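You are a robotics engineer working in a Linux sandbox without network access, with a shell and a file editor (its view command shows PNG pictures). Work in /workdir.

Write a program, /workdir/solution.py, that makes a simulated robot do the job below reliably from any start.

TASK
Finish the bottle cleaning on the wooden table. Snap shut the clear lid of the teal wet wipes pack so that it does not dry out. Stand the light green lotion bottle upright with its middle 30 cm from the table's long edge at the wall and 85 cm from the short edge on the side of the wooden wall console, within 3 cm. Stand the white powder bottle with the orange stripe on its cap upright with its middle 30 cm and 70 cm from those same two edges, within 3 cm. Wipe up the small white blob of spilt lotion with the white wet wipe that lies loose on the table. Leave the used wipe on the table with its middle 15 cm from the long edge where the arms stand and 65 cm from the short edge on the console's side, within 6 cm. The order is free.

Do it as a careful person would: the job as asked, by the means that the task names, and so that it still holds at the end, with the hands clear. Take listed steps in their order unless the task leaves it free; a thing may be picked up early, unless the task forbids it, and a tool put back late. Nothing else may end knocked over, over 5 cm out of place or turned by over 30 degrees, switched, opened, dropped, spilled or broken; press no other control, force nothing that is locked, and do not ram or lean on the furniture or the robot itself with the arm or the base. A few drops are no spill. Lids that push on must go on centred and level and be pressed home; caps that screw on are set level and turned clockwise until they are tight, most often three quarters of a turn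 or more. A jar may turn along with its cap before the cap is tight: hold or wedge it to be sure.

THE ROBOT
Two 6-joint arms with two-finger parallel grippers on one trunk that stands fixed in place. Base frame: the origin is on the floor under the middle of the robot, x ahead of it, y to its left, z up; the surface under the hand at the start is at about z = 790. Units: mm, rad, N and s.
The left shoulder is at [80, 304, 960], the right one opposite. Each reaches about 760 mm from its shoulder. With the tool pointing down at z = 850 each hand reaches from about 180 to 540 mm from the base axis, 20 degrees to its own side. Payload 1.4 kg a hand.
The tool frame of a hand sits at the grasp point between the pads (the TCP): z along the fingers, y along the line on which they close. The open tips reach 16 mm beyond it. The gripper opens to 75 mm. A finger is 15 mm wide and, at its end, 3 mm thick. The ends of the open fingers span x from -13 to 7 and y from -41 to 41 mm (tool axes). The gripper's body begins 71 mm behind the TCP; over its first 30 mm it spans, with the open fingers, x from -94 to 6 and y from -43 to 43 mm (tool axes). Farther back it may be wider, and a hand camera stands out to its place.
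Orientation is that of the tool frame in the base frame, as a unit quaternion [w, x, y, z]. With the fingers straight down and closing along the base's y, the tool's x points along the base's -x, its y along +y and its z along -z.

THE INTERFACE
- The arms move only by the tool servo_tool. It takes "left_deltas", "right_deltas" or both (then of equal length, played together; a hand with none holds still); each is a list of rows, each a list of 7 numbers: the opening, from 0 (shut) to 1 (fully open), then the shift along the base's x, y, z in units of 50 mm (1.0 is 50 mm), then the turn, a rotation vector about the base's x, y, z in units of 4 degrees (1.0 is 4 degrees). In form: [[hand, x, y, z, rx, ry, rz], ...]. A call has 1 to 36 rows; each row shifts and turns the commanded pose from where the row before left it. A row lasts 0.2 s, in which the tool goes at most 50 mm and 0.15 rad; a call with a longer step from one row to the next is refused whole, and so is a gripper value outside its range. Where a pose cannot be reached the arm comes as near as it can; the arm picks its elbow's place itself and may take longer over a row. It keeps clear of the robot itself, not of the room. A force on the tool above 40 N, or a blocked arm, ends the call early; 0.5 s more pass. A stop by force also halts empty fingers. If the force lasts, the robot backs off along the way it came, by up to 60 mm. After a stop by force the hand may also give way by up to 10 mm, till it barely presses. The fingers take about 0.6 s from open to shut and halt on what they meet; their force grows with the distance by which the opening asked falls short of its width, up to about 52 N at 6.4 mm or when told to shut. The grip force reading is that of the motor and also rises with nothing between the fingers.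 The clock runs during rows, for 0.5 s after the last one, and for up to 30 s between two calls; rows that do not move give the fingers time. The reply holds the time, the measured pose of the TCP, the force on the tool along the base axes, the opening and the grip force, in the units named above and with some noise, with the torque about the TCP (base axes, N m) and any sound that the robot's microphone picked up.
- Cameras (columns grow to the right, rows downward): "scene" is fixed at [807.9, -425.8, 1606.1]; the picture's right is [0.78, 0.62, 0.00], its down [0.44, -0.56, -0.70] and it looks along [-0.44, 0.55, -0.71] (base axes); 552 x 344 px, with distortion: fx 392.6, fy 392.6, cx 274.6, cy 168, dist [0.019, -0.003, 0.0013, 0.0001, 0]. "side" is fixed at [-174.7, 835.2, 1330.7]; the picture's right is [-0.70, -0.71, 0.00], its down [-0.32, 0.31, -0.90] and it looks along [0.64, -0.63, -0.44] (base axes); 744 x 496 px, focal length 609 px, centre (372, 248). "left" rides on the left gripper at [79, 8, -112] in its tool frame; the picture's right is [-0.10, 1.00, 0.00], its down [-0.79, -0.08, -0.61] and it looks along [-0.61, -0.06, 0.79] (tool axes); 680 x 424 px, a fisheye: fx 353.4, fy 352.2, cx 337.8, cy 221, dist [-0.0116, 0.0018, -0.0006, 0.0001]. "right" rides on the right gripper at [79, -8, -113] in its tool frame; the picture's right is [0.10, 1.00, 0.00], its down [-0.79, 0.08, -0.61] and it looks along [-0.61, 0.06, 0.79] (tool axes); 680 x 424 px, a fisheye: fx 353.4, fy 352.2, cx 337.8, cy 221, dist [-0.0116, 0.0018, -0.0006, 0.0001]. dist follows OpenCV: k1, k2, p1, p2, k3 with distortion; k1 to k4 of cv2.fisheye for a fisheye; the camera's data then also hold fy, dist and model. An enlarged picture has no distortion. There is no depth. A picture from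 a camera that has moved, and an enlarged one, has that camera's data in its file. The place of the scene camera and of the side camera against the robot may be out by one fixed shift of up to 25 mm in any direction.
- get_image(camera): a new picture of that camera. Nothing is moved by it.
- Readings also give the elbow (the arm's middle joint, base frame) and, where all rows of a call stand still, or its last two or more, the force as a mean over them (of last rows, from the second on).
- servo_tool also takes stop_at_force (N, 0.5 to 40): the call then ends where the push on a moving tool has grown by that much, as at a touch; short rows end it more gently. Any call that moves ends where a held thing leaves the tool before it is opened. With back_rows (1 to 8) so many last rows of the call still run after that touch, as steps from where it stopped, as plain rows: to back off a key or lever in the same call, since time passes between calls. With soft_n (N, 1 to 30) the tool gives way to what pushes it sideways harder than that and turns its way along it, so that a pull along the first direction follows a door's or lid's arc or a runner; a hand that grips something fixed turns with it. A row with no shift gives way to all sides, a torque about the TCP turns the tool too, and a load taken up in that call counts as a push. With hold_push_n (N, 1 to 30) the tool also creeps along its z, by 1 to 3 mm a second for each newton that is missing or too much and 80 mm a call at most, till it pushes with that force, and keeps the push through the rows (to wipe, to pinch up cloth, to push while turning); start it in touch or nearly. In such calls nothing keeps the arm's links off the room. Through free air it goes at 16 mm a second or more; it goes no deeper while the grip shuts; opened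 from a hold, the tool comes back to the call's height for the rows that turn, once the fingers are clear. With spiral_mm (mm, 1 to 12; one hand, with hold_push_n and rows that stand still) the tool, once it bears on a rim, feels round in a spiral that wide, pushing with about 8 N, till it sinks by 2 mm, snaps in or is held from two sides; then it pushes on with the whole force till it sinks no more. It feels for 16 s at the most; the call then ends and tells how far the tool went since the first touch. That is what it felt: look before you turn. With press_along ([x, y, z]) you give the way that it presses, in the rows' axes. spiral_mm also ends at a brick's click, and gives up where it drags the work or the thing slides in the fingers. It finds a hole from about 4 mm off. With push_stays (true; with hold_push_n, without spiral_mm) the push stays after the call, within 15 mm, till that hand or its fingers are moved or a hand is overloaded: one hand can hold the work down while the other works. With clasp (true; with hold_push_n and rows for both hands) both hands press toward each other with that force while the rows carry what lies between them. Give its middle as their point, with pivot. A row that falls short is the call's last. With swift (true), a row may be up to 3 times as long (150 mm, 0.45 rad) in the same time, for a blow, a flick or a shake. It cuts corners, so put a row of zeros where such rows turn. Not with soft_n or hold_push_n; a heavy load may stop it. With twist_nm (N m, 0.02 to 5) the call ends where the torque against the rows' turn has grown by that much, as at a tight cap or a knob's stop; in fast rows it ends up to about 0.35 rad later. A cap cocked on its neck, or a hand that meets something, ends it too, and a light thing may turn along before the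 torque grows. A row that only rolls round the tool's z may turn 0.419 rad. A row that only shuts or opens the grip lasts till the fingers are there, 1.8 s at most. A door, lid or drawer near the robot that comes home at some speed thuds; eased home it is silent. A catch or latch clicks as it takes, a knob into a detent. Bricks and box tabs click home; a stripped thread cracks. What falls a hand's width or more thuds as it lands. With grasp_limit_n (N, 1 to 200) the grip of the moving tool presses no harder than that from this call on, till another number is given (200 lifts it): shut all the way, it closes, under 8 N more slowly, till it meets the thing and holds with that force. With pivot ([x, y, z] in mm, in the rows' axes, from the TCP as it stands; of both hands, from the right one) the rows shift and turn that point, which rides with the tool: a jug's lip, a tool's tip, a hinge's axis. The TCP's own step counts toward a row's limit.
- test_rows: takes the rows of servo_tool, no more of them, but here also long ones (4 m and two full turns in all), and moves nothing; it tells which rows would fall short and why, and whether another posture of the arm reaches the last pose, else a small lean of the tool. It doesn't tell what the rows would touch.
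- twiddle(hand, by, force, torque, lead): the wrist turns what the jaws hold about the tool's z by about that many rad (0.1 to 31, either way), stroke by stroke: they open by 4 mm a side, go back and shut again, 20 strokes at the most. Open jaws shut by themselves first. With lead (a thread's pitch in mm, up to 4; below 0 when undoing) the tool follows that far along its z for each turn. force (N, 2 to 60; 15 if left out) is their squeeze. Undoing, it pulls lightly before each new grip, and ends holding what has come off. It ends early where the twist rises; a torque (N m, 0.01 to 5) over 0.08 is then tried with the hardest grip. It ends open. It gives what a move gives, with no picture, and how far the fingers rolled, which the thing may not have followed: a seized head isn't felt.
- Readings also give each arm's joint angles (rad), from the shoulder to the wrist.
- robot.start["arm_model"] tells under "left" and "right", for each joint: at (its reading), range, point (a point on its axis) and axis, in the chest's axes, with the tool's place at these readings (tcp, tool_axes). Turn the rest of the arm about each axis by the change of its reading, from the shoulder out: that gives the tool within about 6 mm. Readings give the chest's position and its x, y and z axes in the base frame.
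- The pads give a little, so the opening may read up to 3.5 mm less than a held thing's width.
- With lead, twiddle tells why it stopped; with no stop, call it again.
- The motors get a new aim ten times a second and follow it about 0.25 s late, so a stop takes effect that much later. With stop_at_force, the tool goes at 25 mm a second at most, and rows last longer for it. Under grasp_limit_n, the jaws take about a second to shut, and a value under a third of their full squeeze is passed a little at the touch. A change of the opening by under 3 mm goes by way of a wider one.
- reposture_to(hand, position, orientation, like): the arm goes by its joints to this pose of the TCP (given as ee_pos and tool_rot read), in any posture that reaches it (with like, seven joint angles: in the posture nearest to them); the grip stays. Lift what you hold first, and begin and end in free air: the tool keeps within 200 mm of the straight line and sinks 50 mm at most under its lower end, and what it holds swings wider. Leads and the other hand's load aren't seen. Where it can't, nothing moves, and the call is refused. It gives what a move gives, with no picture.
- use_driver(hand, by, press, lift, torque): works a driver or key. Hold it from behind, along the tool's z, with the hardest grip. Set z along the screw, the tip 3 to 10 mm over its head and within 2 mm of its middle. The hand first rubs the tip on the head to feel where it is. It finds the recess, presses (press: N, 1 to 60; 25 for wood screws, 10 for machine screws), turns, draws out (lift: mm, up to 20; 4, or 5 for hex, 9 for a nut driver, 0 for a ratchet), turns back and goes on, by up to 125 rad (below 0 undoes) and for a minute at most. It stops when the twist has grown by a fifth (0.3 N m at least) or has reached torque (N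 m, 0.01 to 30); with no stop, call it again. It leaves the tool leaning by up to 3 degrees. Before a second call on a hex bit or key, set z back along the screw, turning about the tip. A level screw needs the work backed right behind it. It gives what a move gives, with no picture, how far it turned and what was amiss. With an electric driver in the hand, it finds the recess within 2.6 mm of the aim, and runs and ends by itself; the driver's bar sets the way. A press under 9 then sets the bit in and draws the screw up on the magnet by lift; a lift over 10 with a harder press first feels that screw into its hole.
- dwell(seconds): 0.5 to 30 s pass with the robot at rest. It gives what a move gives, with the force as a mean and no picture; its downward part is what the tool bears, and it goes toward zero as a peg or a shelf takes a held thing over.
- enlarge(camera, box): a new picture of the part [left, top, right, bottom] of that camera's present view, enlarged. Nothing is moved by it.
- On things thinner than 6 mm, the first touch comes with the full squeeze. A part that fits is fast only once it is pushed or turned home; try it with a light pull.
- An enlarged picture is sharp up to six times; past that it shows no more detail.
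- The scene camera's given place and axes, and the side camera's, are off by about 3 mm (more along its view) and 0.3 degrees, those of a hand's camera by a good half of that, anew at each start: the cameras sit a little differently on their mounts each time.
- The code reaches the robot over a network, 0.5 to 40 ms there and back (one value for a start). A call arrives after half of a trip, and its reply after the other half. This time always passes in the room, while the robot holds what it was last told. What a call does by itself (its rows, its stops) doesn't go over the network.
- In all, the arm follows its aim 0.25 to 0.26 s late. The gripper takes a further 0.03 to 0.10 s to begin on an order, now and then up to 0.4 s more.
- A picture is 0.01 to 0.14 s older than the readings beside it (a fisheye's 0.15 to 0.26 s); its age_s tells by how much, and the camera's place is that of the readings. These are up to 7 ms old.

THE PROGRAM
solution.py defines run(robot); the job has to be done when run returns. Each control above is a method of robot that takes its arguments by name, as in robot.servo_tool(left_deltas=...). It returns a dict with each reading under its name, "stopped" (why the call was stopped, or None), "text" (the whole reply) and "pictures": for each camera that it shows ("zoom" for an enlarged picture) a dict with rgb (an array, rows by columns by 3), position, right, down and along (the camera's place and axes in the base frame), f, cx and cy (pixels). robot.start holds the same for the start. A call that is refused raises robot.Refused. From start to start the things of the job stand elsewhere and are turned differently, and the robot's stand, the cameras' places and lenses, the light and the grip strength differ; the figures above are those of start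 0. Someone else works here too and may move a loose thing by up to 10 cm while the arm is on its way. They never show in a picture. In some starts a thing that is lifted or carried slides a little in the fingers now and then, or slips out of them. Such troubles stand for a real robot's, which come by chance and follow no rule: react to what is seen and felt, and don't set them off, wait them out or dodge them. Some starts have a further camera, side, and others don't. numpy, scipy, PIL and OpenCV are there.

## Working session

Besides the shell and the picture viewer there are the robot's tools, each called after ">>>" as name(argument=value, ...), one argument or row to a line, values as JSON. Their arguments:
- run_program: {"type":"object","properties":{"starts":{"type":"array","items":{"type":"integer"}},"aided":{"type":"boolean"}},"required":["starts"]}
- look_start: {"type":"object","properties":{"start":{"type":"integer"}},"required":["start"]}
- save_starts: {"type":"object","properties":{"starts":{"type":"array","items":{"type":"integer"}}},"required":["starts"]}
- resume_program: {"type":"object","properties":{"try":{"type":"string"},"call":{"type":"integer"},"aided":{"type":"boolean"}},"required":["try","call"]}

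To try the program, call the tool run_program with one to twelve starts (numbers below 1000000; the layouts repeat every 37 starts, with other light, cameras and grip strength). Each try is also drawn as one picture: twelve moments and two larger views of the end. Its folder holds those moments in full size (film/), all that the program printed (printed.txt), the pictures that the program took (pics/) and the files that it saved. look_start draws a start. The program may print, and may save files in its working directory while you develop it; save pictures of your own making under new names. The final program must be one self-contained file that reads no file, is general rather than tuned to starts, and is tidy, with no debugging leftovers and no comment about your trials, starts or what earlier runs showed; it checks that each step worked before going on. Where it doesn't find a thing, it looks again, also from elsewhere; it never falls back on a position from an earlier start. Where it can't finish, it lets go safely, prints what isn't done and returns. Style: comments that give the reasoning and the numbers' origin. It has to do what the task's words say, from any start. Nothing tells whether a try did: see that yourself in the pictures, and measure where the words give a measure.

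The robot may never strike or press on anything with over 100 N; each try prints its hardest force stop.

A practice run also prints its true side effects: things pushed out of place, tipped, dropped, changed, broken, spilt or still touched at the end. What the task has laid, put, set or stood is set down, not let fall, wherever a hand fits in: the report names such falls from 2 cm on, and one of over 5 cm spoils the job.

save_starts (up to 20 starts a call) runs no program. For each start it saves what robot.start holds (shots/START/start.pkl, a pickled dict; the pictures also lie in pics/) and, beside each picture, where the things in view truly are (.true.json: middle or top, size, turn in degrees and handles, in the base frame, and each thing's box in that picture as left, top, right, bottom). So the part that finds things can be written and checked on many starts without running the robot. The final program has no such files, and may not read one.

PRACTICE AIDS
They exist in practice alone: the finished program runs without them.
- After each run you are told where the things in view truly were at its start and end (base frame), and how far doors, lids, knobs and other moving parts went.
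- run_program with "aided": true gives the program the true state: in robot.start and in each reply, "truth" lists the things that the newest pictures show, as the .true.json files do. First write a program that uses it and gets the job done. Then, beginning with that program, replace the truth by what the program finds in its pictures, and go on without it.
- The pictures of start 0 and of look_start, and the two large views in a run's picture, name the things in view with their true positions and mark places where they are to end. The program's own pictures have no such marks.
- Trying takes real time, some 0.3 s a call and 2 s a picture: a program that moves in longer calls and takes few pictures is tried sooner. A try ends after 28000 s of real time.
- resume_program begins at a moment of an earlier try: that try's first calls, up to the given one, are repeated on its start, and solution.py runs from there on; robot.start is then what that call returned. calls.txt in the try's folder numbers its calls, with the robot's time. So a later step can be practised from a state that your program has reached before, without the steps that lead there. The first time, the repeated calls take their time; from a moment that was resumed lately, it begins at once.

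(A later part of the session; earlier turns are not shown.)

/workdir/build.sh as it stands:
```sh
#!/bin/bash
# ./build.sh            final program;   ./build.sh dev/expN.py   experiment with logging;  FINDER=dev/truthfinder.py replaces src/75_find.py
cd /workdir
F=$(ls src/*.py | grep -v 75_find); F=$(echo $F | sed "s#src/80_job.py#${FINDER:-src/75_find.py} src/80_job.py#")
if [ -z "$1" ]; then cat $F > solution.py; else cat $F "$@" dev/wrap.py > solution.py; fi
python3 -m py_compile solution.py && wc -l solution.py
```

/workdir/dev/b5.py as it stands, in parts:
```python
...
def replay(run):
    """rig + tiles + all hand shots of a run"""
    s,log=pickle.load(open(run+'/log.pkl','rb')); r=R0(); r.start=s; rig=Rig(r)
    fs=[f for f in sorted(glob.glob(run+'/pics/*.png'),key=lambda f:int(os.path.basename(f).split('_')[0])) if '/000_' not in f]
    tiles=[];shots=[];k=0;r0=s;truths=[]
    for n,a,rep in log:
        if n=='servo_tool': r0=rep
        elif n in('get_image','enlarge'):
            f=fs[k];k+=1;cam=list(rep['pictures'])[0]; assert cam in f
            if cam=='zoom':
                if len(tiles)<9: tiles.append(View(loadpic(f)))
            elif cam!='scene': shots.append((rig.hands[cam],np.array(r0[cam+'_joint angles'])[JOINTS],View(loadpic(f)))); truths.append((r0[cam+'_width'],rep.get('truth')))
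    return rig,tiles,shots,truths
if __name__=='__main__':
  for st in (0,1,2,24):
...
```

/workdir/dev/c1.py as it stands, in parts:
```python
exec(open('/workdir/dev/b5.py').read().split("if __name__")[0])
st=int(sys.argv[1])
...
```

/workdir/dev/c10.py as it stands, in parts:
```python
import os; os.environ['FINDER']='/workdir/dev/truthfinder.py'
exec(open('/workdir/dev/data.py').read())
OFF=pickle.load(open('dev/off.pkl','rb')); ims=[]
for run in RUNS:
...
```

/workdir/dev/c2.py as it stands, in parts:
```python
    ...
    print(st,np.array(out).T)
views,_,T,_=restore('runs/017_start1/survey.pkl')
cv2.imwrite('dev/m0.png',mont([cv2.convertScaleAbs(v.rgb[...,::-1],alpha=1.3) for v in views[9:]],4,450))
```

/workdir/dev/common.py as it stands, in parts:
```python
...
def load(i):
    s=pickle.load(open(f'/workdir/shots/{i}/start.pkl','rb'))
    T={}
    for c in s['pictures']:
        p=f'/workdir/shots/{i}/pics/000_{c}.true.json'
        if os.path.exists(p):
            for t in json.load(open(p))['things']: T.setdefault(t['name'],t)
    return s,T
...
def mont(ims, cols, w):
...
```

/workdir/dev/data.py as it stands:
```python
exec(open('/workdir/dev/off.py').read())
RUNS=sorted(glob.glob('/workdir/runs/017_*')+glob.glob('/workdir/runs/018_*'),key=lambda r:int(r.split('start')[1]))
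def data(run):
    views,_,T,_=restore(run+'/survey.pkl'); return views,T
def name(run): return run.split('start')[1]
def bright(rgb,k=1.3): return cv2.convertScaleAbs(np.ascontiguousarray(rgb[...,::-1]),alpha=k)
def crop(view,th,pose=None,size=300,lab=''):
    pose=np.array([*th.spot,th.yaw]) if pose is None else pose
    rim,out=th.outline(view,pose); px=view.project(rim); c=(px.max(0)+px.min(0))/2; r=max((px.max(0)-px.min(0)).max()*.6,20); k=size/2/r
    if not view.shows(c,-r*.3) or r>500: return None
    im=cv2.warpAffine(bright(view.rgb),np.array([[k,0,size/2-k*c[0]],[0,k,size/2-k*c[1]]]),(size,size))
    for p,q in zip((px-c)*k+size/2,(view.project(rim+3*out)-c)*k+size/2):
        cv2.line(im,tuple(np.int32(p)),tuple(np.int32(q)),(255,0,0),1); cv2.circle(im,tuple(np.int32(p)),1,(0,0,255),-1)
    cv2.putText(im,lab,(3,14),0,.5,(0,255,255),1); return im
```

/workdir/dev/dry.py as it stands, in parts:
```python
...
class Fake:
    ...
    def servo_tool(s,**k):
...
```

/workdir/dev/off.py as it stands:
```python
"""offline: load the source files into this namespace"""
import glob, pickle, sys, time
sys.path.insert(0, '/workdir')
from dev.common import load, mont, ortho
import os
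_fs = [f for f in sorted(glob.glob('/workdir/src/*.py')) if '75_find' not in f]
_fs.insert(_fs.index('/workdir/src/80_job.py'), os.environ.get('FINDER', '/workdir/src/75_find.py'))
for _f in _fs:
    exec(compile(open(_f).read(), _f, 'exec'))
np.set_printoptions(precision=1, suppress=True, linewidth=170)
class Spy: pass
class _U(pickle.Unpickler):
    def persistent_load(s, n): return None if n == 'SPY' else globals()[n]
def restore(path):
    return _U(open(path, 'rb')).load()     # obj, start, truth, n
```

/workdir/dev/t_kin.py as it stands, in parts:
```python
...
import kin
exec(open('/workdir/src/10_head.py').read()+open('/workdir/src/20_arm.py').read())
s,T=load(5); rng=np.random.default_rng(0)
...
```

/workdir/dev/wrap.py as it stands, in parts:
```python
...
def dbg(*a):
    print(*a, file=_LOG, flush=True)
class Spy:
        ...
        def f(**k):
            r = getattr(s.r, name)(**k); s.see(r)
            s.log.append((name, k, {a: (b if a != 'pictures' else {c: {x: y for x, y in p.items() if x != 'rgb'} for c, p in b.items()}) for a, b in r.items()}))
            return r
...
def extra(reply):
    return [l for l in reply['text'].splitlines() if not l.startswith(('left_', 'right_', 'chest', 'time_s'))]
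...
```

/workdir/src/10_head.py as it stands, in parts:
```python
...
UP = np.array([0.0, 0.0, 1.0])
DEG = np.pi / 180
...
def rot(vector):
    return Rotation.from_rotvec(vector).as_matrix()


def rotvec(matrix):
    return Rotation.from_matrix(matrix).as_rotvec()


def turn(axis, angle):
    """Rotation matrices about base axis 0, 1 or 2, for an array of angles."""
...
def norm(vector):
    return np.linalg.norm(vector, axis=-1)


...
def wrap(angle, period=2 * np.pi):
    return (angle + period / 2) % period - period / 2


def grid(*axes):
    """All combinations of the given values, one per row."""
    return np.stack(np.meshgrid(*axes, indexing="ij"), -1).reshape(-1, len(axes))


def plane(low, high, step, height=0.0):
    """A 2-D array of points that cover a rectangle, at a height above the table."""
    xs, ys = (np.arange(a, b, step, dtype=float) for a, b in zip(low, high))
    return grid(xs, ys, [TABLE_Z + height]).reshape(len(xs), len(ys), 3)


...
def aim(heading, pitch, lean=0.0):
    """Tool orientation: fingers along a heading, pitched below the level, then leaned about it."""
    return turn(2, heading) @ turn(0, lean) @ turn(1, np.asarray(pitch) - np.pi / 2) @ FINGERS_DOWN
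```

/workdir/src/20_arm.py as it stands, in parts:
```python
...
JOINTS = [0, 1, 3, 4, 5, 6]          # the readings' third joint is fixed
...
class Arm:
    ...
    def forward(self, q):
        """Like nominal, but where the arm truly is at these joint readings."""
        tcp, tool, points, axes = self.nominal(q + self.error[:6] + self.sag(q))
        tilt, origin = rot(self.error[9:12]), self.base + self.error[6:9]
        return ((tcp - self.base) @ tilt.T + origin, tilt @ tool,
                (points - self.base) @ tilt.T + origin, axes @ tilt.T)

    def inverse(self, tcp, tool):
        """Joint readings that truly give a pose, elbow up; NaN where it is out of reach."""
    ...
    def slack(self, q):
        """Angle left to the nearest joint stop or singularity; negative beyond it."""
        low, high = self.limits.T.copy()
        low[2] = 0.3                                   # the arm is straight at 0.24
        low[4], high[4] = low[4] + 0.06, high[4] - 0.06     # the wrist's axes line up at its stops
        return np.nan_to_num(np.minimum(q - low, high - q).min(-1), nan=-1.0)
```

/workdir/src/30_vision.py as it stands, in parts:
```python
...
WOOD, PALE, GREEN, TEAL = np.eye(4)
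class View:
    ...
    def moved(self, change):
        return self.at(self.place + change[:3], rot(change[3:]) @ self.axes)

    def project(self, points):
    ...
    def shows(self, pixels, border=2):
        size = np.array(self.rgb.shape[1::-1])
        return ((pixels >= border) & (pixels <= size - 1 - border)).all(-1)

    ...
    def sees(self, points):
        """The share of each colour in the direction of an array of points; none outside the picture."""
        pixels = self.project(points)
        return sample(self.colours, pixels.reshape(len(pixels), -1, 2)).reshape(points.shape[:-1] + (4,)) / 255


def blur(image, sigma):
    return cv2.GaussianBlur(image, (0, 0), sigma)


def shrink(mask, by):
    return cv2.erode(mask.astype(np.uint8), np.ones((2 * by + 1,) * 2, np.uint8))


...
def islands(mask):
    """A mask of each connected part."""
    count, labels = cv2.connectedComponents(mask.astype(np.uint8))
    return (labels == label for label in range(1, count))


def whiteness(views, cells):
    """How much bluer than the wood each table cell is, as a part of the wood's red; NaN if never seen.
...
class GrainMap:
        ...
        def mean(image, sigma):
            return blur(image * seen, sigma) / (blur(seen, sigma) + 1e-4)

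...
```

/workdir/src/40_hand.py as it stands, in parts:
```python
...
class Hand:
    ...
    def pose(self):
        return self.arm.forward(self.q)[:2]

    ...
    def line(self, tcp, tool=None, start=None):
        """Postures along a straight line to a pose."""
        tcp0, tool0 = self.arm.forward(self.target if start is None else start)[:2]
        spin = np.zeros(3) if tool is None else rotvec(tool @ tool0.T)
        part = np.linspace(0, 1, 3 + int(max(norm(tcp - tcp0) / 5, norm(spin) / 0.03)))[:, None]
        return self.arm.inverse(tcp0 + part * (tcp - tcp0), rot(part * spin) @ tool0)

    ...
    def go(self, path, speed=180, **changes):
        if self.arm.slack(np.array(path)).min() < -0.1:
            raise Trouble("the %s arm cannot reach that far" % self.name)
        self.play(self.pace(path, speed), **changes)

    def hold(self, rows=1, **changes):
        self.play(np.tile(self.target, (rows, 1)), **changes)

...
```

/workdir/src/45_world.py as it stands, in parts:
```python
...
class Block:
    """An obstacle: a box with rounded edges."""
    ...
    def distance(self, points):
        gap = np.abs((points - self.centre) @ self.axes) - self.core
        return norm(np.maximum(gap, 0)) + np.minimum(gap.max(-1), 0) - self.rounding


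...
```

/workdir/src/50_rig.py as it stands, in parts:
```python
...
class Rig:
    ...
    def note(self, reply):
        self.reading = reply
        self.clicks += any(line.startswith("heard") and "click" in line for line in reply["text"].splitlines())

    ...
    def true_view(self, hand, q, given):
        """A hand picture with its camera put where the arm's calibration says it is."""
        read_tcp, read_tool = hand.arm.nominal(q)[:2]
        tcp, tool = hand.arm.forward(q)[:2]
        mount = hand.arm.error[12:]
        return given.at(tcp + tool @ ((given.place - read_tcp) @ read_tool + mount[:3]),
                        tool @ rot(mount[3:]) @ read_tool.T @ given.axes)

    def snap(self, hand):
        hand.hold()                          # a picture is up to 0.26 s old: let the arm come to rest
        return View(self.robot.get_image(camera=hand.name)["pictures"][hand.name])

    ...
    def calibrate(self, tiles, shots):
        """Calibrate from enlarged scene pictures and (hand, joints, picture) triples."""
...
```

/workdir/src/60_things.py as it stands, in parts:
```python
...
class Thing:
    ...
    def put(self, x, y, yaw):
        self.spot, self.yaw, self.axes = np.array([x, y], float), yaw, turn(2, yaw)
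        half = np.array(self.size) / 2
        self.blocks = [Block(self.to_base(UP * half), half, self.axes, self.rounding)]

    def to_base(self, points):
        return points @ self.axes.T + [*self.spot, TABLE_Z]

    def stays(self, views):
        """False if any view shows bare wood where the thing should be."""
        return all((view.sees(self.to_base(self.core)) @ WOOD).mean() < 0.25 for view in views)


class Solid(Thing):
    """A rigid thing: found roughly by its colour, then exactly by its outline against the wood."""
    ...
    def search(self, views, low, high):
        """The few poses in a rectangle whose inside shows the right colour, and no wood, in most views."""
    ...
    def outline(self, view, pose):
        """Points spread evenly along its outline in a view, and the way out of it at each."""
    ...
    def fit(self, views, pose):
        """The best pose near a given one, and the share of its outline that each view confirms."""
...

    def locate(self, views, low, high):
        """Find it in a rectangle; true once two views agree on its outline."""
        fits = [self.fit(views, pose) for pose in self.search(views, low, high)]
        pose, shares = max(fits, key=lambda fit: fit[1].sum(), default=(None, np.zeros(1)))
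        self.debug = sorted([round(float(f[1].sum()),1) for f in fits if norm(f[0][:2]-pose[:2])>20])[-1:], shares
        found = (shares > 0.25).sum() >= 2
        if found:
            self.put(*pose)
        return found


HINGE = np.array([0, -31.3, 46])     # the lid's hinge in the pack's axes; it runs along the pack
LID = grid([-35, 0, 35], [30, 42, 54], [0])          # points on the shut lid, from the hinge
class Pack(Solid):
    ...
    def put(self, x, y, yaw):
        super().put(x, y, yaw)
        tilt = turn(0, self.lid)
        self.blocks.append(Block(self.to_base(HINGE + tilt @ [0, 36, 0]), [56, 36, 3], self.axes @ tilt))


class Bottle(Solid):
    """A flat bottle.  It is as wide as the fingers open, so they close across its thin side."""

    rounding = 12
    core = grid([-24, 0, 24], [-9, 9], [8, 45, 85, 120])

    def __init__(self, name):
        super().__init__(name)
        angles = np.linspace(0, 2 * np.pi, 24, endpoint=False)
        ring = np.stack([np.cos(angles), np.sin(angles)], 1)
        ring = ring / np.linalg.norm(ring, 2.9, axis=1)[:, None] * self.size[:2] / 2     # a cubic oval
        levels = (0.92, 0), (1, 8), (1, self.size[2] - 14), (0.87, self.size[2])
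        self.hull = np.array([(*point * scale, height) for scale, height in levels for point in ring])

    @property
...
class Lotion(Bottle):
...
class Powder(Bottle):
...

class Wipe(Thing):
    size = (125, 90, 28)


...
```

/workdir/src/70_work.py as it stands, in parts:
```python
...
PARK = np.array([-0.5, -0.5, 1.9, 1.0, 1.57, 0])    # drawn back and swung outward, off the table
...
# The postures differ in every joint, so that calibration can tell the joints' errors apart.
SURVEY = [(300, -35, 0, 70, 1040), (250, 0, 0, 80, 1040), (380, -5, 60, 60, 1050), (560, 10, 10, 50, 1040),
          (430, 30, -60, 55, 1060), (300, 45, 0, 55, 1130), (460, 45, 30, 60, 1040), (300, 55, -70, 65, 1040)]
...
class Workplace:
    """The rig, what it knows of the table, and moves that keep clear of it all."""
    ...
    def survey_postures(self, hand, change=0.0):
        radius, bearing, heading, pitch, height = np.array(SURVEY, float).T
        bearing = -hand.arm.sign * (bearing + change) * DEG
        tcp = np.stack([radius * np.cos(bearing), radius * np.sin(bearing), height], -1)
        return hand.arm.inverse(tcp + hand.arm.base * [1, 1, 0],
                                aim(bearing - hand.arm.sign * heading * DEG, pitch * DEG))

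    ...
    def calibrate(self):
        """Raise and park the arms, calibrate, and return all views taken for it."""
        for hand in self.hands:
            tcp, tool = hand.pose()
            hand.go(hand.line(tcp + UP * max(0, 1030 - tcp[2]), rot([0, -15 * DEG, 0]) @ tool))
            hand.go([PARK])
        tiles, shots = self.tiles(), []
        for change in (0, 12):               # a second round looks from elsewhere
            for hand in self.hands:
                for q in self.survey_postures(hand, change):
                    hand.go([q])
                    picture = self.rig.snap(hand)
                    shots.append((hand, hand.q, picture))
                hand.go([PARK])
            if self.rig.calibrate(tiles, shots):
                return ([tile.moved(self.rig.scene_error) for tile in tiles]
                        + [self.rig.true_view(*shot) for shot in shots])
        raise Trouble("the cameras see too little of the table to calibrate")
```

View /workdir/dev/m0.png

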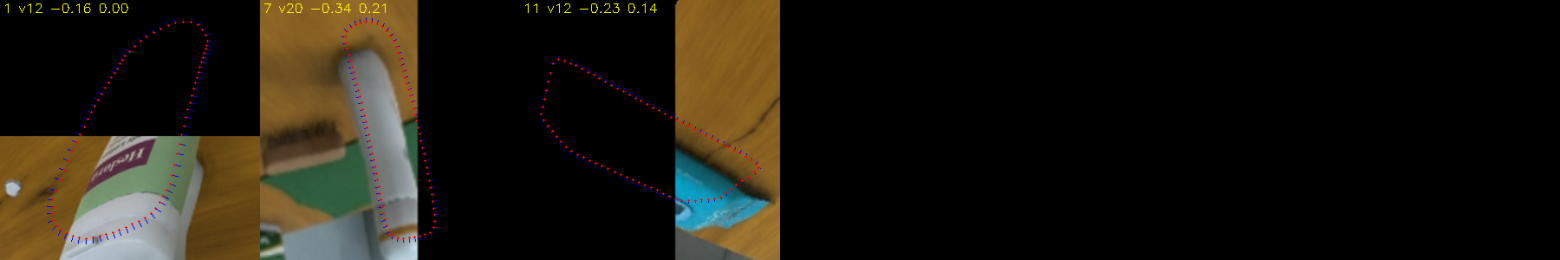

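```bash
cd /workdir; cat > dev/c11.py <<'EOF'
exec(open('/workdir/dev/b5.py').read().split("if __name__")[0])
for run in ('017_start1','018_start7','018_start11','018_start14','018_start59'):
    rig,tiles,shots,truths=replay('runs/'+run); rig.calibrate(tiles,shots[:16])
    s,log=pickle.load(open('runs/'+run+'/log.pkl','rb')); idx=[k for k,l in enumerate(log) if l[0]=='get_image']
    for k,(h,q,g) in enumerate(shots[:16]):
        ok=any(s[2] is g for s in rig.sightings)
        if ok and k%8!=3: continue
        v=rig.true_view(h,q,g); f=rig.map.locate(v,15,4*DEG); R=h.arm.forward(q)[1]; n=idx[k]
        q1=np.array(log[n-2][2][h.name+'_joint angles'])[JOINTS]
        print(run,k,ok,'q',(q/DEG).round(),'dq',(q-q1)/DEG,'dt',round(log[n-2][2]['time_s']-log[n-3][2].get('time_s',log[n-4][2].get('time_s',0)),1),len(list(log[n-2][1].values())[0]),('reg',(f[0].place-v.place)@R,rotvec(f[0].axes@v.axes.T)@R/DEG,len(f[2])) if f else '', [l[:60] for l in log[n-2][2]['text'].splitlines() if not l.startswith(('left_','right_','chest','time_s'))])
EOF
python3 dev/c11.py
```

```text
017_start1 3 False q [ 8. 48. 27. 64. 83. -9.] dq [ 0.  -0.2  0.4  0.5  0.  -0.1] dt 2.8 11 ('reg', array([20.5,  1.2,  8.7]), array([ 0.5,  4.2, -0.8]), 62) ["left joints allow a turn about the tool's z of: [1.92, -2.26"]
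017_start1 11 True q [ 8. 49. 26. 64. 83. -9.] dq [ 0.   0.1 -0.3  0.1  0.  -0.1] dt 2.7 11 ('reg', array([ 1.2, -1.4,  0.6]), array([ 0. , -0.1,  0.1]), 53) ["right joints allow a turn about the tool's z of: [2.269, -1."]
018_start7 3 True q [ 8. 48. 26. 64. 83. -9.] dq [0.  0.1 0.  0.1 0.1 0.2] dt 2.8 11 ('reg', array([ 1.3, -0.4, -0.4]), array([-0.2, -0.1, -0.1]), 56) ["left joints allow a turn about the tool's z of: [1.92, -2.26"]
018_start7 11 True q [ 9. 51. 25. 66. 83. -9.] dq [ 0.   0.6  1.8  0.9 -0.1  0. ] dt 2.9 11 ('reg', array([12.4,  0.3,  4.3]), array([-0.3,  2.2,  0.4]), 87) ["right joints allow a turn about the tool's z of: [2.269, -1."]
018_start11 3 False q [ 8. 48. 28. 63. 82. -9.] dq [0.  0.1 0.3 0.5 0.  0. ] dt 2.8 11 ('reg', array([19.7, -1.2,  8.3]), array([ 0.5,  3.6, -0.6]), 66) ["left joints allow a turn about the tool's z of: [1.92, -2.26"]
018_start11 11 True q [ 9. 49. 27. 64. 83. -9.] dq [0.  0.  0.1 0.1 0.  0. ] dt 2.8 11 ('reg', array([ 0. , -0.4, -0. ]), array([0.1, 0. , 0.1]), 69) ["right joints allow a turn about the tool's z of: [2.269, -1."]
018_start14 3 True q [ 9. 48. 26. 65. 83. -9.] dq [ 0.  -0.1  0.   0.   0.   0. ] dt 2.7 11 ('reg', array([0.1, 1.3, 0.4]), array([-0. , -0.1, -0.1]), 46) ["left joints allow a turn about the tool's z of: [1.92, -2.26"]
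018_start14 5 False q [45. -8. 81. 72. 90.  0.] dq [ 0.  -0.1  0.2 -0.1  0.   0. ] dt 3.5 15 ('reg', array([ 0.3, -0.4, -0.8]), array([-0.2, -0.1, -0.2]), 40) ["left joints allow a turn about the tool's z of: [2.094, -2.0"]
018_start14 8 False q [-35.  -2.  92.  69.  90.   0.] dq [ 0.   0.1 -0.1  0.   0.   0. ] dt 1.9 7 ('reg', array([-3.7, -4.6,  5.6]), array([-0.9, -0.1, -0.6]), 13) ["right joints allow a turn about the tool's z of: [2.094, -2."]
018_start14 11 True q [ 8. 48. 27. 64. 83. -9.] dq [ 0.   0.  -0.2  0.1  0.   0. ] dt 2.8 11 ('reg', array([ 1.3, -1. ,  0.8]), array([-0.1, -0.1,  0.1]), 62) ["right joints allow a turn about the tool's z of: [2.269, -1."]
018_start59 3 True q [ 8. 49. 25. 64. 83. -9.] dq [ 0.   0.1 -0.3 -0.1  0.   0. ] dt 2.8 11 ('reg', array([1.8, 1.7, 0.2]), array([ 0. , -0.2, -0.1]), 52) ["left joints allow a turn about the tool's z of: [1.92, -2.26"]
018_start59 11 True q [ 8. 47. 28. 64. 82. -9.] dq [ 0.   0.  -0.1  0.   0.   0. ] dt 2.7 11 ('reg', array([0.7, 0.2, 0.3]), array([ 0.1, -0.1,  0.1]), 54) ["right joints allow a turn about the tool's z of: [2.269, -1."]
```

```bash
cd /workdir
cat > dev/exp8.py <<'EOF'
def experiment(robot):
    job = Workplace(robot); hand = job.hands[0]
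    for h in job.hands:
        tcp, tool = h.pose(); h.go(h.line(tcp + UP * max(0, 1030 - tcp[2]), rot([0, -15 * DEG, 0]) @ tool)); h.go([PARK])
    Q = job.survey_postures(hand)
    def watch(tag):
        out = [hand.q - hand.target]
        for _ in range(3): hand.hold(); out.append(hand.q - hand.target)
        for _ in range(5): job.rig.note(robot.dwell(seconds=0.5)); out.append(hand.q - hand.target)
        out = np.array(out) / DEG
        dbg(tag, hand.target / DEG, '\n   J2', out[:, 1], 'J3', out[:, 2], 'J4', out[:, 3])
    hand.go([Q[2]]); hand.go([Q[3]]); watch('survey')
    for r, z, p in ((530, 1040, 50), (500, 1040, 50), (700, 1030, 20), (735, 1030, 15), (560, 1040, 50)):
        q = hand.arm.inverse(np.array([60 + r * .9, 300 + r * .436, z]), aim(.45, p * DEG))
        if hand.arm.slack(q) < 0: dbg('no', r); continue
        hand.go([q], 100); watch(r)
    # does reposture_to set the command?
    hand.go([Q[1]]); watch('before')
    tcp, tool = hand.command; x, y, z, w = Rotation.from_matrix(tool).as_quat()
    robot.servo_tool(left_deltas=[[1, .3, 0, .3, 0, .5, 0]]); hand.hold(); dbg('shifted', (hand.q - hand.target) / DEG)
    t0 = job.rig.reading['time_s']
    r = robot.reposture_to(hand='left', position=tcp.tolist(), orientation=[w, x, y, z], like=np.insert(hand.target, 2, 0).tolist()); job.rig.note(r)
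    dbg(extra(r), r['time_s'] - t0); watch('after')
    hand.go([Q[0]]); watch('next')
EOF
FINDER=dev/truthfinder.py ./build.sh dev/exp8.py
```

```text
1330 solution.py
```

>>> run_program(
  starts=[1],
  aided=true,
)

```text
start 1: the program ran to its end; ended at 94 s after 79 calls; force stops 0; side effects: none; picture: runs/019_start1/film.png
truly, at the start (base frame, mm): wipes lid middle [489.0, -471.0, 845.0], turned to 163.2 degrees (shut 0.0, open 172.0); lotion bottle middle [577.0, 136.0, 877.0], turned -90.0 degrees; wooden table top [650.0, 150.0, 790.0], turned -90.0 degrees; powder bottle middle [660.0, 77.0, 863.0], turned -90.0 degrees; wet wipe middle [374.0, -166.0, 794.0], its own corners [[313.0, -141.0, 793.0], [433.0, -154.0, 790.0], [438.0, -114.0, 790.0], [328.0, -125.0, 790.0]], 49% lying open; flip lid middle [577.0, 136.0, 969.0], turned to -0.0 degrees (shut 0.0, open 150.0); wet wipes pack middle [497.0, -408.0, 812.0], turned -7.0 degrees; bottle cap middle [660.0, 77.0, 940.0], turned -90.0 degrees
truly, at the end (base frame, mm): wipes lid middle [489.0, -471.0, 845.0], turned to 163.2 degrees (shut 0.0, open 172.0); lotion bottle middle [577.0, 136.0, 877.0], turned -90.0 degrees; wooden table top [650.0, 150.0, 790.0], turned -90.0 degrees; powder bottle middle [660.0, 77.0, 863.0], turned -90.0 degrees; wet wipe middle [374.0, -166.0, 794.0], its own corners [[313.0, -141.0, 793.0], [433.0, -154.0, 790.0], [438.0, -114.0, 790.0], [328.0, -125.0, 790.0]], 49% lying open; wet wipes pack middle [497.0, -408.0, 812.0], turned -7.0 degrees; flip lid middle [577.0, 136.0, 969.0], turned to -0.0 degrees (shut 0.0, open 150.0)
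truly, parts that move: wipes lid turns from 0 (shut) to 172 (open) degrees: 163.2 at the start, 163.2 to 163.2 on the way, 163.2 at the end; flip lid turns from 0 (shut) to 150 (open) degrees: -0 at the start, -0 to -0 on the way, -0 at the end; spray bottle trigger turns from 0 (shut) to 20 (open) degrees: -0 at the start, -0 to -0 on the way, -0 at the end
```

```bash
cd /workdir; cat runs/019*/dev.txt
```

```text
survey [ 8.5 48.3 26.8 64.6 82.6 -8.9] 
   J2 [0.2 0.4 0.4 0.4 0.4 0.4 0.4 0.4 0.4] J3 [-0.9 -0.4 -0.8 -0.9 -0.9 -0.9 -0.9 -0.9 -0.9] J4 [-1.  -0.4 -0.6 -0.4 -0.4 -0.4 -0.4 -0.4 -0.4]
530 [-25.9  33.7  52.6  52.9  90.   -0.1] 
   J2 [-0. -0. -0. -0. -0. -0. -0. -0. -0.] J3 [1.1 1.1 1.1 1.1 1.  1.  1.  1.  1. ] J4 [-0.6 -0.6 -0.6 -0.6 -0.6 -0.6 -0.6 -0.6 -0.6]
500 [-25.9  24.9  66.1  48.2  90.   -0.1] 
   J2 [0.2 0.2 0.2 0.2 0.2 0.2 0.2 0.2 0.2] J3 [0.1 0.1 0.1 0.1 0.1 0.1 0.1 0.1 0.1] J4 [0.3 0.3 0.3 0.3 0.3 0.3 0.3 0.3 0.3]
700 [-25.9  56.8  34.6  17.4  89.9  -0. ] 
   J2 [-0.7 -0.7 -0.7 -0.7 -0.7 -0.7 -0.7 -0.7 -0.7] J3 [1.7 1.2 1.2 1.2 1.1 1.1 1.1 1.1 1.1] J4 [-0.6 -0.5 -0.5 -0.5 -0.5 -0.5 -0.5 -0.5 -0.5]
no 735
560 [-25.9  46.7  29.8  62.5  90.   -0.1] 
   J2 [0.2 0.2 0.2 0.2 0.2 0.2 0.2 0.2 0.2] J3 [0.6 0.6 0.6 0.6 0.6 0.6 0.6 0.6 0.5] J4 [-0.7 -0.6 -0.6 -0.6 -0.6 -0.6 -0.6 -0.6 -0.6]
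before [ 0.  -3.1 92.6 80.  90.   0. ] 
   J2 [-0. -0. -0. -0. -0. -0. -0. -0. -0.] J3 [-0.3 -0.2 -0.2 -0.2 -0.2 -0.2 -0.2 -0.2 -0.1] J4 [0.1 0.1 0.1 0.1 0.1 0.1 0.1 0.1 0.1]
shifted [ 0.1  4.7 -8.   5.   0.3  0.6]
[] 0.7999999999999972
after [ 0.  -3.1 92.6 80.  90.   0. ] 
   J2 [0.4 0.2 0.2 0.2 0.2 0.2 0.2 0.2 0.2] J3 [-0.5 -0.2 -0.2 -0.2 -0.2 -0.2 -0.2 -0.2 -0.2] J4 [1.  0.9 0.9 0.9 0.9 0.9 0.9 0.9 0.9]
next [-35.   -1.6  92.1  69.1  90.    0. ] 
   J2 [-0.1 -0.1 -0.1 -0.1 -0.1 -0.1 -0.1 -0.1 -0.1] J3 [-0.  -0.  -0.  -0.1 -0.1 -0.1 -0.1 -0.1 -0.1] J4 [0.1 0.1 0.1 0.1 0.1 0.1 0.1 0.1 0.1]
```

```bash
cd /workdir
cat > dev/exp9.py <<'EOF'
def experiment(robot):
    job = Workplace(robot); hand = job.hands[0]
    for h in job.hands:
        tcp, tool = h.pose(); h.go(h.line(tcp + UP * max(0, 1030 - tcp[2]), rot([0, -15 * DEG, 0]) @ tool)); h.go([PARK])
    Q = job.survey_postures(hand); hand.go([Q[2]])
    def pic():
        p = robot.get_image(camera='left')['pictures']['left']; return np.float32(p['rgb'][:200, 140:540].sum(2)), p['age_s']
    for q in ([8.5, 48.3, 26.8, 64.6, 82.6, -9], [8.5, 44, 35, 60, 82.6, -9], [8.5, 39, 45, 55, 82.6, -9], [-2, 57, 30, 12, 58, -19], [-2, 50, 42, 8, 58, -19], [-2, 42, 56, 8, 58, -19]):
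        hand.go([np.array(q) * DEG], 100); ims = []; notes = []
        for k in range(4):
            hand.hold(1, opening=(1, 1, .9, 1)[k]); ims.append(pic()[0]); notes += [l[:30] for l in extra(job.rig.reading)[1:]]
        robot.dwell(seconds=1); ref, age = pic()
        dbg(q, round(hand.pose()[0][2]), np.array([cv2.phaseCorrelate(ref, im, cv2.createHanningWindow(ref.shape[::-1], cv2.CV_32F))[0][1] for im in ims]) / 353 / DEG, age, notes)
EOF
FINDER=dev/truthfinder.py ./build.sh dev/exp9.py
```

```text
1319 solution.py
```

>>> run_program(
  starts=[1],
  aided=true,
)

```text
start 1: the program ran to its end; ended at 56 s after 71 calls; force stops 0; side effects: none; picture: runs/020_start1/film.png
truly, at the start (base frame, mm): wipes lid middle [489.0, -471.0, 845.0], turned to 163.2 degrees (shut 0.0, open 172.0); lotion bottle middle [577.0, 136.0, 877.0], turned -90.0 degrees; wooden table top [650.0, 150.0, 790.0], turned -90.0 degrees; powder bottle middle [660.0, 77.0, 863.0], turned -90.0 degrees; wet wipe middle [374.0, -166.0, 794.0], its own corners [[313.0, -141.0, 793.0], [433.0, -154.0, 790.0], [438.0, -114.0, 790.0], [328.0, -125.0, 790.0]], 49% lying open; flip lid middle [577.0, 136.0, 969.0], turned to -0.0 degrees (shut 0.0, open 150.0); wet wipes pack middle [497.0, -408.0, 812.0], turned -7.0 degrees; bottle cap middle [660.0, 77.0, 940.0], turned -90.0 degrees
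truly, at the end (base frame, mm): wipes lid middle [489.0, -471.0, 845.0], turned to 163.2 degrees (shut 0.0, open 172.0); lotion bottle middle [577.0, 136.0, 877.0], turned -90.0 degrees; wooden table top [650.0, 150.0, 790.0], turned -90.0 degrees; powder bottle middle [660.0, 77.0, 863.0], turned -90.0 degrees; wet wipe middle [374.0, -166.0, 794.0], its own corners [[313.0, -141.0, 793.0], [433.0, -154.0, 790.0], [438.0, -114.0, 790.0], [328.0, -125.0, 790.0]], 49% lying open; flip lid middle [577.0, 136.0, 969.0], turned to -0.0 degrees (shut 0.0, open 150.0); bottle cap middle [660.0, 77.0, 940.0], turned -90.0 degrees; nail brush middle [750.0, 470.0, 807.0], turned -20.0 degrees; wet wipes pack middle [497.0, -408.0, 812.0], turned -7.0 degrees; bottle cap middle [1028.0, 57.0, 975.0], turned -88.0 degrees; lotion bottle middle [1028.0, 57.0, 884.0], turned -88.0 degrees; lid middle [960.0, 500.0, 838.0], turned -60.0 degrees; face cream jar middle [960.0, 500.0, 815.0], turned -60.0 degrees; bottle cap middle [1025.0, -59.0, 975.0], turned -102.0 degrees
truly, parts that move: wipes lid turns from 0 (shut) to 172 (open) degrees: 163.2 at the start, 163.2 to 163.2 on the way, 163.2 at the end; flip lid turns from 0 (shut) to 150 (open) degrees: -0 at the start, -0 to -0 on the way, -0 at the end
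```

```bash
cd /workdir; cat runs/020*/dev.txt
```

```text
[8.5, 48.3, 26.8, 64.6, 82.6, -9] 1032 [4.  1.9 0.  0.1] 0.226 []
[8.5, 44, 35, 60, 82.6, -9] 1035 [-0.4  0.1  0.5  0.2] 0.25 []
[8.5, 39, 45, 55, 82.6, -9] 1031 [0. 0. 0. 0.] 0.232 []
[-2, 57, 30, 12, 58, -19] 1095 [0.1 0.1 0.2 0.2] 0.236 []
[-2, 50, 42, 8, 58, -19] 1086 [-0.1 -0.2  0.   0. ] 0.251 []
[-2, 42, 56, 8, 58, -19] 1066 [-0.1 -0.1  0.   0. ] 0.243 []
```

```bash
cd /workdir
python3 - <<'EOF'
s=open('src/20_arm.py').read()
s=s.replace("low[2] = 0.3                                   # the arm is straight at 0.24","low[2] = 0.5                                   # the arm is straight at 0.24, and twitches near it")
open('src/20_arm.py','w').write(s)
s=open('src/50_rig.py').read()
s=s.replace("        hand.hold()                          # a picture is up to 0.26 s old: let the arm come to rest","        self.note(self.robot.dwell(seconds=0.5))       # a picture is up to 0.26 s old")
open('src/50_rig.py','w').write(s)
s=open('src/70_work.py').read()
s=s.replace("(560, 10, 10, 50, 1040)","(530, 10, 10, 50, 1040)")
s=s.replace('''        """Raise and park the arms, calibrate, and return all views taken for it."""''','''        """Raise and park the arms, and calibrate.  Returns the scene's views and the hands' posts."""''')
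s=s.replace('''                return ([tile.moved(self.rig.scene_error) for tile in tiles]
                        + [self.rig.true_view(*shot) for shot in shots])''','''                return ([tile.moved(self.rig.scene_error) for tile in tiles],
                        [(hand, q, self.rig.true_view(hand, q, picture)) for hand, q, picture in shots])''')
open('src/70_work.py','w').write(s)

s=open('src/60_things.py').read()
s=s.replace('''    def stays(self, views):
        """False if any view shows bare wood where the thing should be."""
        return all((view.sees(self.to_base(self.core)) @ WOOD).mean() < 0.25 for view in views)
''','''    def lose(self):
        """It is somewhere within 10 cm of its spot."""
        half = np.array([self.size[0] / 2 + 100, self.size[1] / 2 + 100, self.size[2] / 2])
        self.blocks = [Block(self.to_base(UP * half), half, self.axes)]

    def gone_from(self, views):
        """Whether any view shows bare wood where the thing should be."""
        return any((view.sees(self.to_base(self.core)) @ WOOD).mean() > 0.25 for view in views)

    def shifted(self, views):
        return self.gone_from(views)
''')
a=s.index("    def locate(self");b=s.index("\n\nHINGE")
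s=s[:a]+'''    def locate(self, views, low, high, free):
        """Find it in a rectangle; true once two views agree on its outline."""
        fits = [self.fit(views, pose) for pose in self.search(views, low, high)]
        pose, shares = max(fits, key=lambda fit: fit[1].sum(), default=(None, np.zeros(1)))
        self.debug = shares
        found = (shares > 0.22).sum() >= 2
        if found:
            self.put(*pose)
        return found

    def shifted(self, views):
        pose, shares = self.fit(views, np.array([*self.spot, self.yaw]))
        shift = max(norm(pose[:2] - self.spot), abs(pose[2] - self.yaw) * self.size[0] / 2)
        self.debug = shift, shares
        return self.gone_from(views) or (shift > 5 * self.play and shares.max() > 0.3)
'''+s[b:]
s=s.replace('''self.axes @ tilt))

''','''self.axes @ tilt))

    def locate(self, views, low, high, free):
        """Also find the lid: open, it shows pale beside the pack, on the side of the hinge."""
        before = 0 if self.spot is None else self.yaw
        if not super().locate(views, low, high, free):
            return False
        options = grid([0, np.pi], np.arange(90, 171, 15) * DEG)
        points = self.to_base((HINGE + LID @ turn(0, -options[:, 1])) @ turn(2, options[:, 0]))
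        shares = np.array([view.sees(points).mean(1) for view in views])
        scores = np.where((shares @ (WOOD + TEAL)).max(0) < 0.35, (shares @ PALE).sum(0), 0)
        self.debug = self.debug, scores
        flip, self.lid = options[scores.argmax()] if scores.max() > 0.6 else (0, 0)
        self.put(*self.spot, self.yaw + flip if self.lid else before + wrap(self.yaw - before, np.pi))
        return True

''')
a=s.index("class Wipe(Thing)")
s=s[:a]+'''class Flat(Thing):
    """A pale thing that lies low on the table."""

    areas = (0, 0)                       # the least and the most that it may cover

    def locate(self, views, low, high, free):
        """Take the largest white patch of a fitting size that has nothing standing on it."""
        cells = plane(low, high, 2, 2)
        white = cv2.morphologyEx(np.uint8((whiteness(views, cells) > 0.25) & free(cells)), cv2.MORPH_OPEN, np.ones((3, 3)))
        for patch in sorted((cells[part] for part in islands(white)), key=len, reverse=True):
            above = patch[::10] + UP * 2 * self.size[2]
            if self.areas[0] < 4 * len(patch) < self.areas[1] and (sum(view.sees(above) for view in views) @ WOOD > 0.5).mean() > 0.5:
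                long_side = np.linalg.eigh(np.cov(patch[:, :2].T))[1][:, 1]
                self.put(*patch.mean(0)[:2], np.arctan2(long_side[1], long_side[0]))
                self.core = (patch[::10] - self.to_base(0 * UP)) @ self.axes * 0.9
                self.debug = 4 * len(patch)
                return True
        return False


class Wipe(Flat):
    size, areas = (125, 90, 28), (2000, 16000)


class Spill(Flat):
    size, areas = (40, 40, 10), (80, 2000)
    gone = False
'''
open('src/60_things.py','w').write(s)
EOF
cat > src/75_find.py <<'EOF'


# ---------------------------------------------------------------- finding things

def table_edges(views):
    """The table's turn, and along its axes the places of its near, wall and console edges.

    The console hangs on the wall to the robot's right.  An edge is a long step from wood to no
    wood, seen from the table's side of it: from outside, the table's flank is wood too.
    """
    cells = plane([100, -900], [1250, 900], 3)
    steps = np.zeros(cells.shape[:2] + (2,))
    for view in views:
        outward = -np.stack(np.gradient(view.sees(cells) @ WOOD), -1)
        steps += outward * ((shrink(view.shows(view.project(cells)), 1) > 0)
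                            & ((outward * (cells - view.place)[..., :2]).sum(-1) > 0))[..., None]
    points, steps = cells[steps.any(-1), :2], steps[steps.any(-1)]

    def edge(heading):
        way = turn(2, heading)[:2, 0]
        votes = blur(np.bincount((points @ way + 2000).round().astype(int), steps @ way), 3)
        return votes.max(), votes.argmax() - 2000

    yaws = np.arange(-10, 10, 0.1) * DEG
    found = np.array([[edge(yaw + side) for side in (np.pi, 0, -np.pi / 2)] for yaw in yaws])
    best = found[..., 0].sum(1).argmax()
    return yaws[best], found[best, :, 1] * [-1, 1, -1], found[best, :, 0]
EOF
cat > dev/c12.py <<'EOF'
exec(open('/workdir/dev/data.py').read().replace("exec(open('/workdir/dev/off.py').read())","exec(open('/workdir/dev/off.py').read().replace(\"for _f in _fs:\",\"for _f in _fs[:-1]:\"))"))
OFF=pickle.load(open('dev/off.pkl','rb')); ims=[]
for run in RUNS:
    V,T=data(run); V=[v for k,v in enumerate(V) if k not in(12,20)]; cx,cy,_=T['wooden table']['top']; off=OFF[name(run)][:2]; t0=time.time()
    yaw,e,votes=table_edges(V); A=turn(2,yaw)[:2,:2]
    g=np.array([[e[1]-300,e[2]+850],[e[0]+150,e[2]+650]])@A.T-off-[[cx+100,cy+100],[cx-250,cy-100]]
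    low,high=np.array([cx-392,cy-742])+off,np.array([cx+392,cy+742])+off
    S=[Lotion('lotion bottle'),Powder('powder bottle'),Pack('wet wipes pack')]; F=[Wipe(''),Spill('')]; K=[]
    def free(c): return np.all([b.distance(c+UP*10)>8 for t in K for b in t.blocks],0)
    for th in S+F:
        if th.locate(V,low,high,free): K.append(th)
        else: print('FAIL',th)
    cells=plane(low,high,10); solid=True; H=0
    for h in range(30,240,20):
        solid=solid&(sum(v.sees(cells+UP*h)@WOOD for v in V)<.8); H=np.where(solid,h,H)
    ims.append(cv2.applyColorMap(np.uint8(H[::-1,::-1]),cv2.COLORMAP_JET))
    print(name(run),'yaw %.1f w %d'%(yaw/DEG,e[1]-e[0]),g.ravel(),votes,'lid %d %d'%(S[2].lid/DEG,wrap(S[2].yaw)/DEG),S[2].debug[1].round(1)[S[2].debug[1]>0],'wipe',F[0].spot-off-T['wet wipe']['centre'][:2],round(wrap(F[0].yaw,np.pi)/DEG),F[0].debug,'blob',F[1].spot-off-[cx-80,cy-250],F[1].debug,round(time.time()-t0))
cv2.imwrite('dev/m0.png',mont([cv2.resize(i,None,fx=3,fy=3,interpolation=0) for i in ims],4,447))
EOF
python3 dev/c12.py
```

```text
0 yaw 0.2 w 792 [-7.3  4.3  1.4  3.1] [123.  184.4 154.5] lid 165 -7 [ 9.6 10. ] wipe [4.9 9.6] 8 9348 blob [156.4 627.1] 1216 6
1 yaw 0.5 w 796 [-6.9  3.  -1.1 -0. ] [140.1 180.8  71.9] lid 165 -5 [6.  6.3 6.8 7. ] wipe [3.9 7. ] 10 9572 blob [196.  599.1] 540 6
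2 yaw 0.2 w 797 [-4.1  1.3 -0.4  0.1] [117.5 220.  106.4] lid 165 -6 [5.5 5.9 6.1 6.8 7. ] wipe [4.2 7.9] 9 9552 blob [-0.1 -0.4] 480 5
3 yaw 0.2 w 795 [-5.8  2.6 -0.1  1.4] [112.9 195.6 120. ] lid 150 -6 [8.9 9.1 9.1] wipe [4.4 8.3] 8 9112 blob [394.6 671.4] 1996 6
5 yaw -0.2 w 797 [-1.7 -0.2  0.6  1. ] [134.9 223.3 156.5] lid 150 -7 [10.3 10.8 10.6] wipe [2.9 9. ] 8 9024 blob [142.7 479.8] 1960 6
7 yaw -0.1 w 793 [-5.  -0.9  1.7 -0.3] [113.6 203.5  88.3] lid 165 -6 [5.9 6.3 6.5 7.3 7.3] wipe [3.3 9. ] 9 9772 blob [110.2 480.2] 584 6
9 yaw -0.3 w 796 [-1.3 -2.   1.6 -0.2] [138.9 224.  114.4] lid 165 -7 [7.9 8.3 8.8 8.8] wipe [2.8 9. ] 8 9412 blob [ 0.  -0.6] 464 6
11 yaw 0.4 w 796 [-5.6  1.3 -0.2 -1.1] [130.8 191.5 110.4] lid 165 -6 [4.9 5.3 6.  6.1] wipe [3.9 7.9] 9 9532 blob [229.5 568.6] 1204 6
14 yaw -0.0 w 790 [-7.6  2.   2.4  2. ] [ 87.7 173.  128.7] lid 165 -7 [8.8 9.4 9.4] wipe [3.6 9.5] 9 9552 blob [430.1 185. ] 972 6
24 yaw -0.1 w 798 [-1.2 -0.9  0.4 -0.2] [125.5 232.4 131.5] lid 150 -7 [7.9 8.6 9.  9. ] wipe [3.2 8.7] 8 9424 blob [-0.2 -0.6] 496 6
53 yaw -0.3 w 796 [-1.   1.3  1.9  3.1] [143.7 232.2  92. ] lid 165 -7 [7.4 7.8 8.3 8.3] wipe [3.9 9.7] 9 9480 blob [201.  603.9] 1644 6
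56 yaw 0.5 w 796 [-6.2  1.2 -0.4 -1.8] [148.6 219.4  90. ] lid 165 -6 [6.4 6.6 6.9 7.6 7.7] wipe [4.3 7.1] 10 9640 blob [-16.9 604.3] 1180 6
59 yaw -0.0 w 797 [-2.4  0.2  0.6  0.2] [122.5 202.5 108.1] lid 165 -6 [5.8 6.1 6.9 7. ] wipe [3.5 8.4] 8 9424 blob [-0.1  0.2] 460 6
64 yaw -0.5 w 797 [ 0.2 -0.6  1.4  2.5] [134.1 172.9 100.6] lid 165 -7 [6.3 6.3 6.6 7.1 7.3] wipe [ 1.5 10.4] 11 9716 blob [-3.1 -0.1] 396 6
68 yaw 0.4 w 801 [-2.5  1.4 -2.1 -1. ] [155.4 237.3  80. ] lid 165 -6 [5.7 6.6 7.4 7.7] wipe [4.3 7.4] 10 9448 blob [172.  625.5] 1520 6
72 yaw 0.2 w 793 [-6.2  2.7  1.5  1.5] [124.7 178.5 108.7] lid 165 -6 [6.5 7.  7.6 7.9] wipe [4.4 8.4] 9 9636 blob [0.  0.5] 488 6
```

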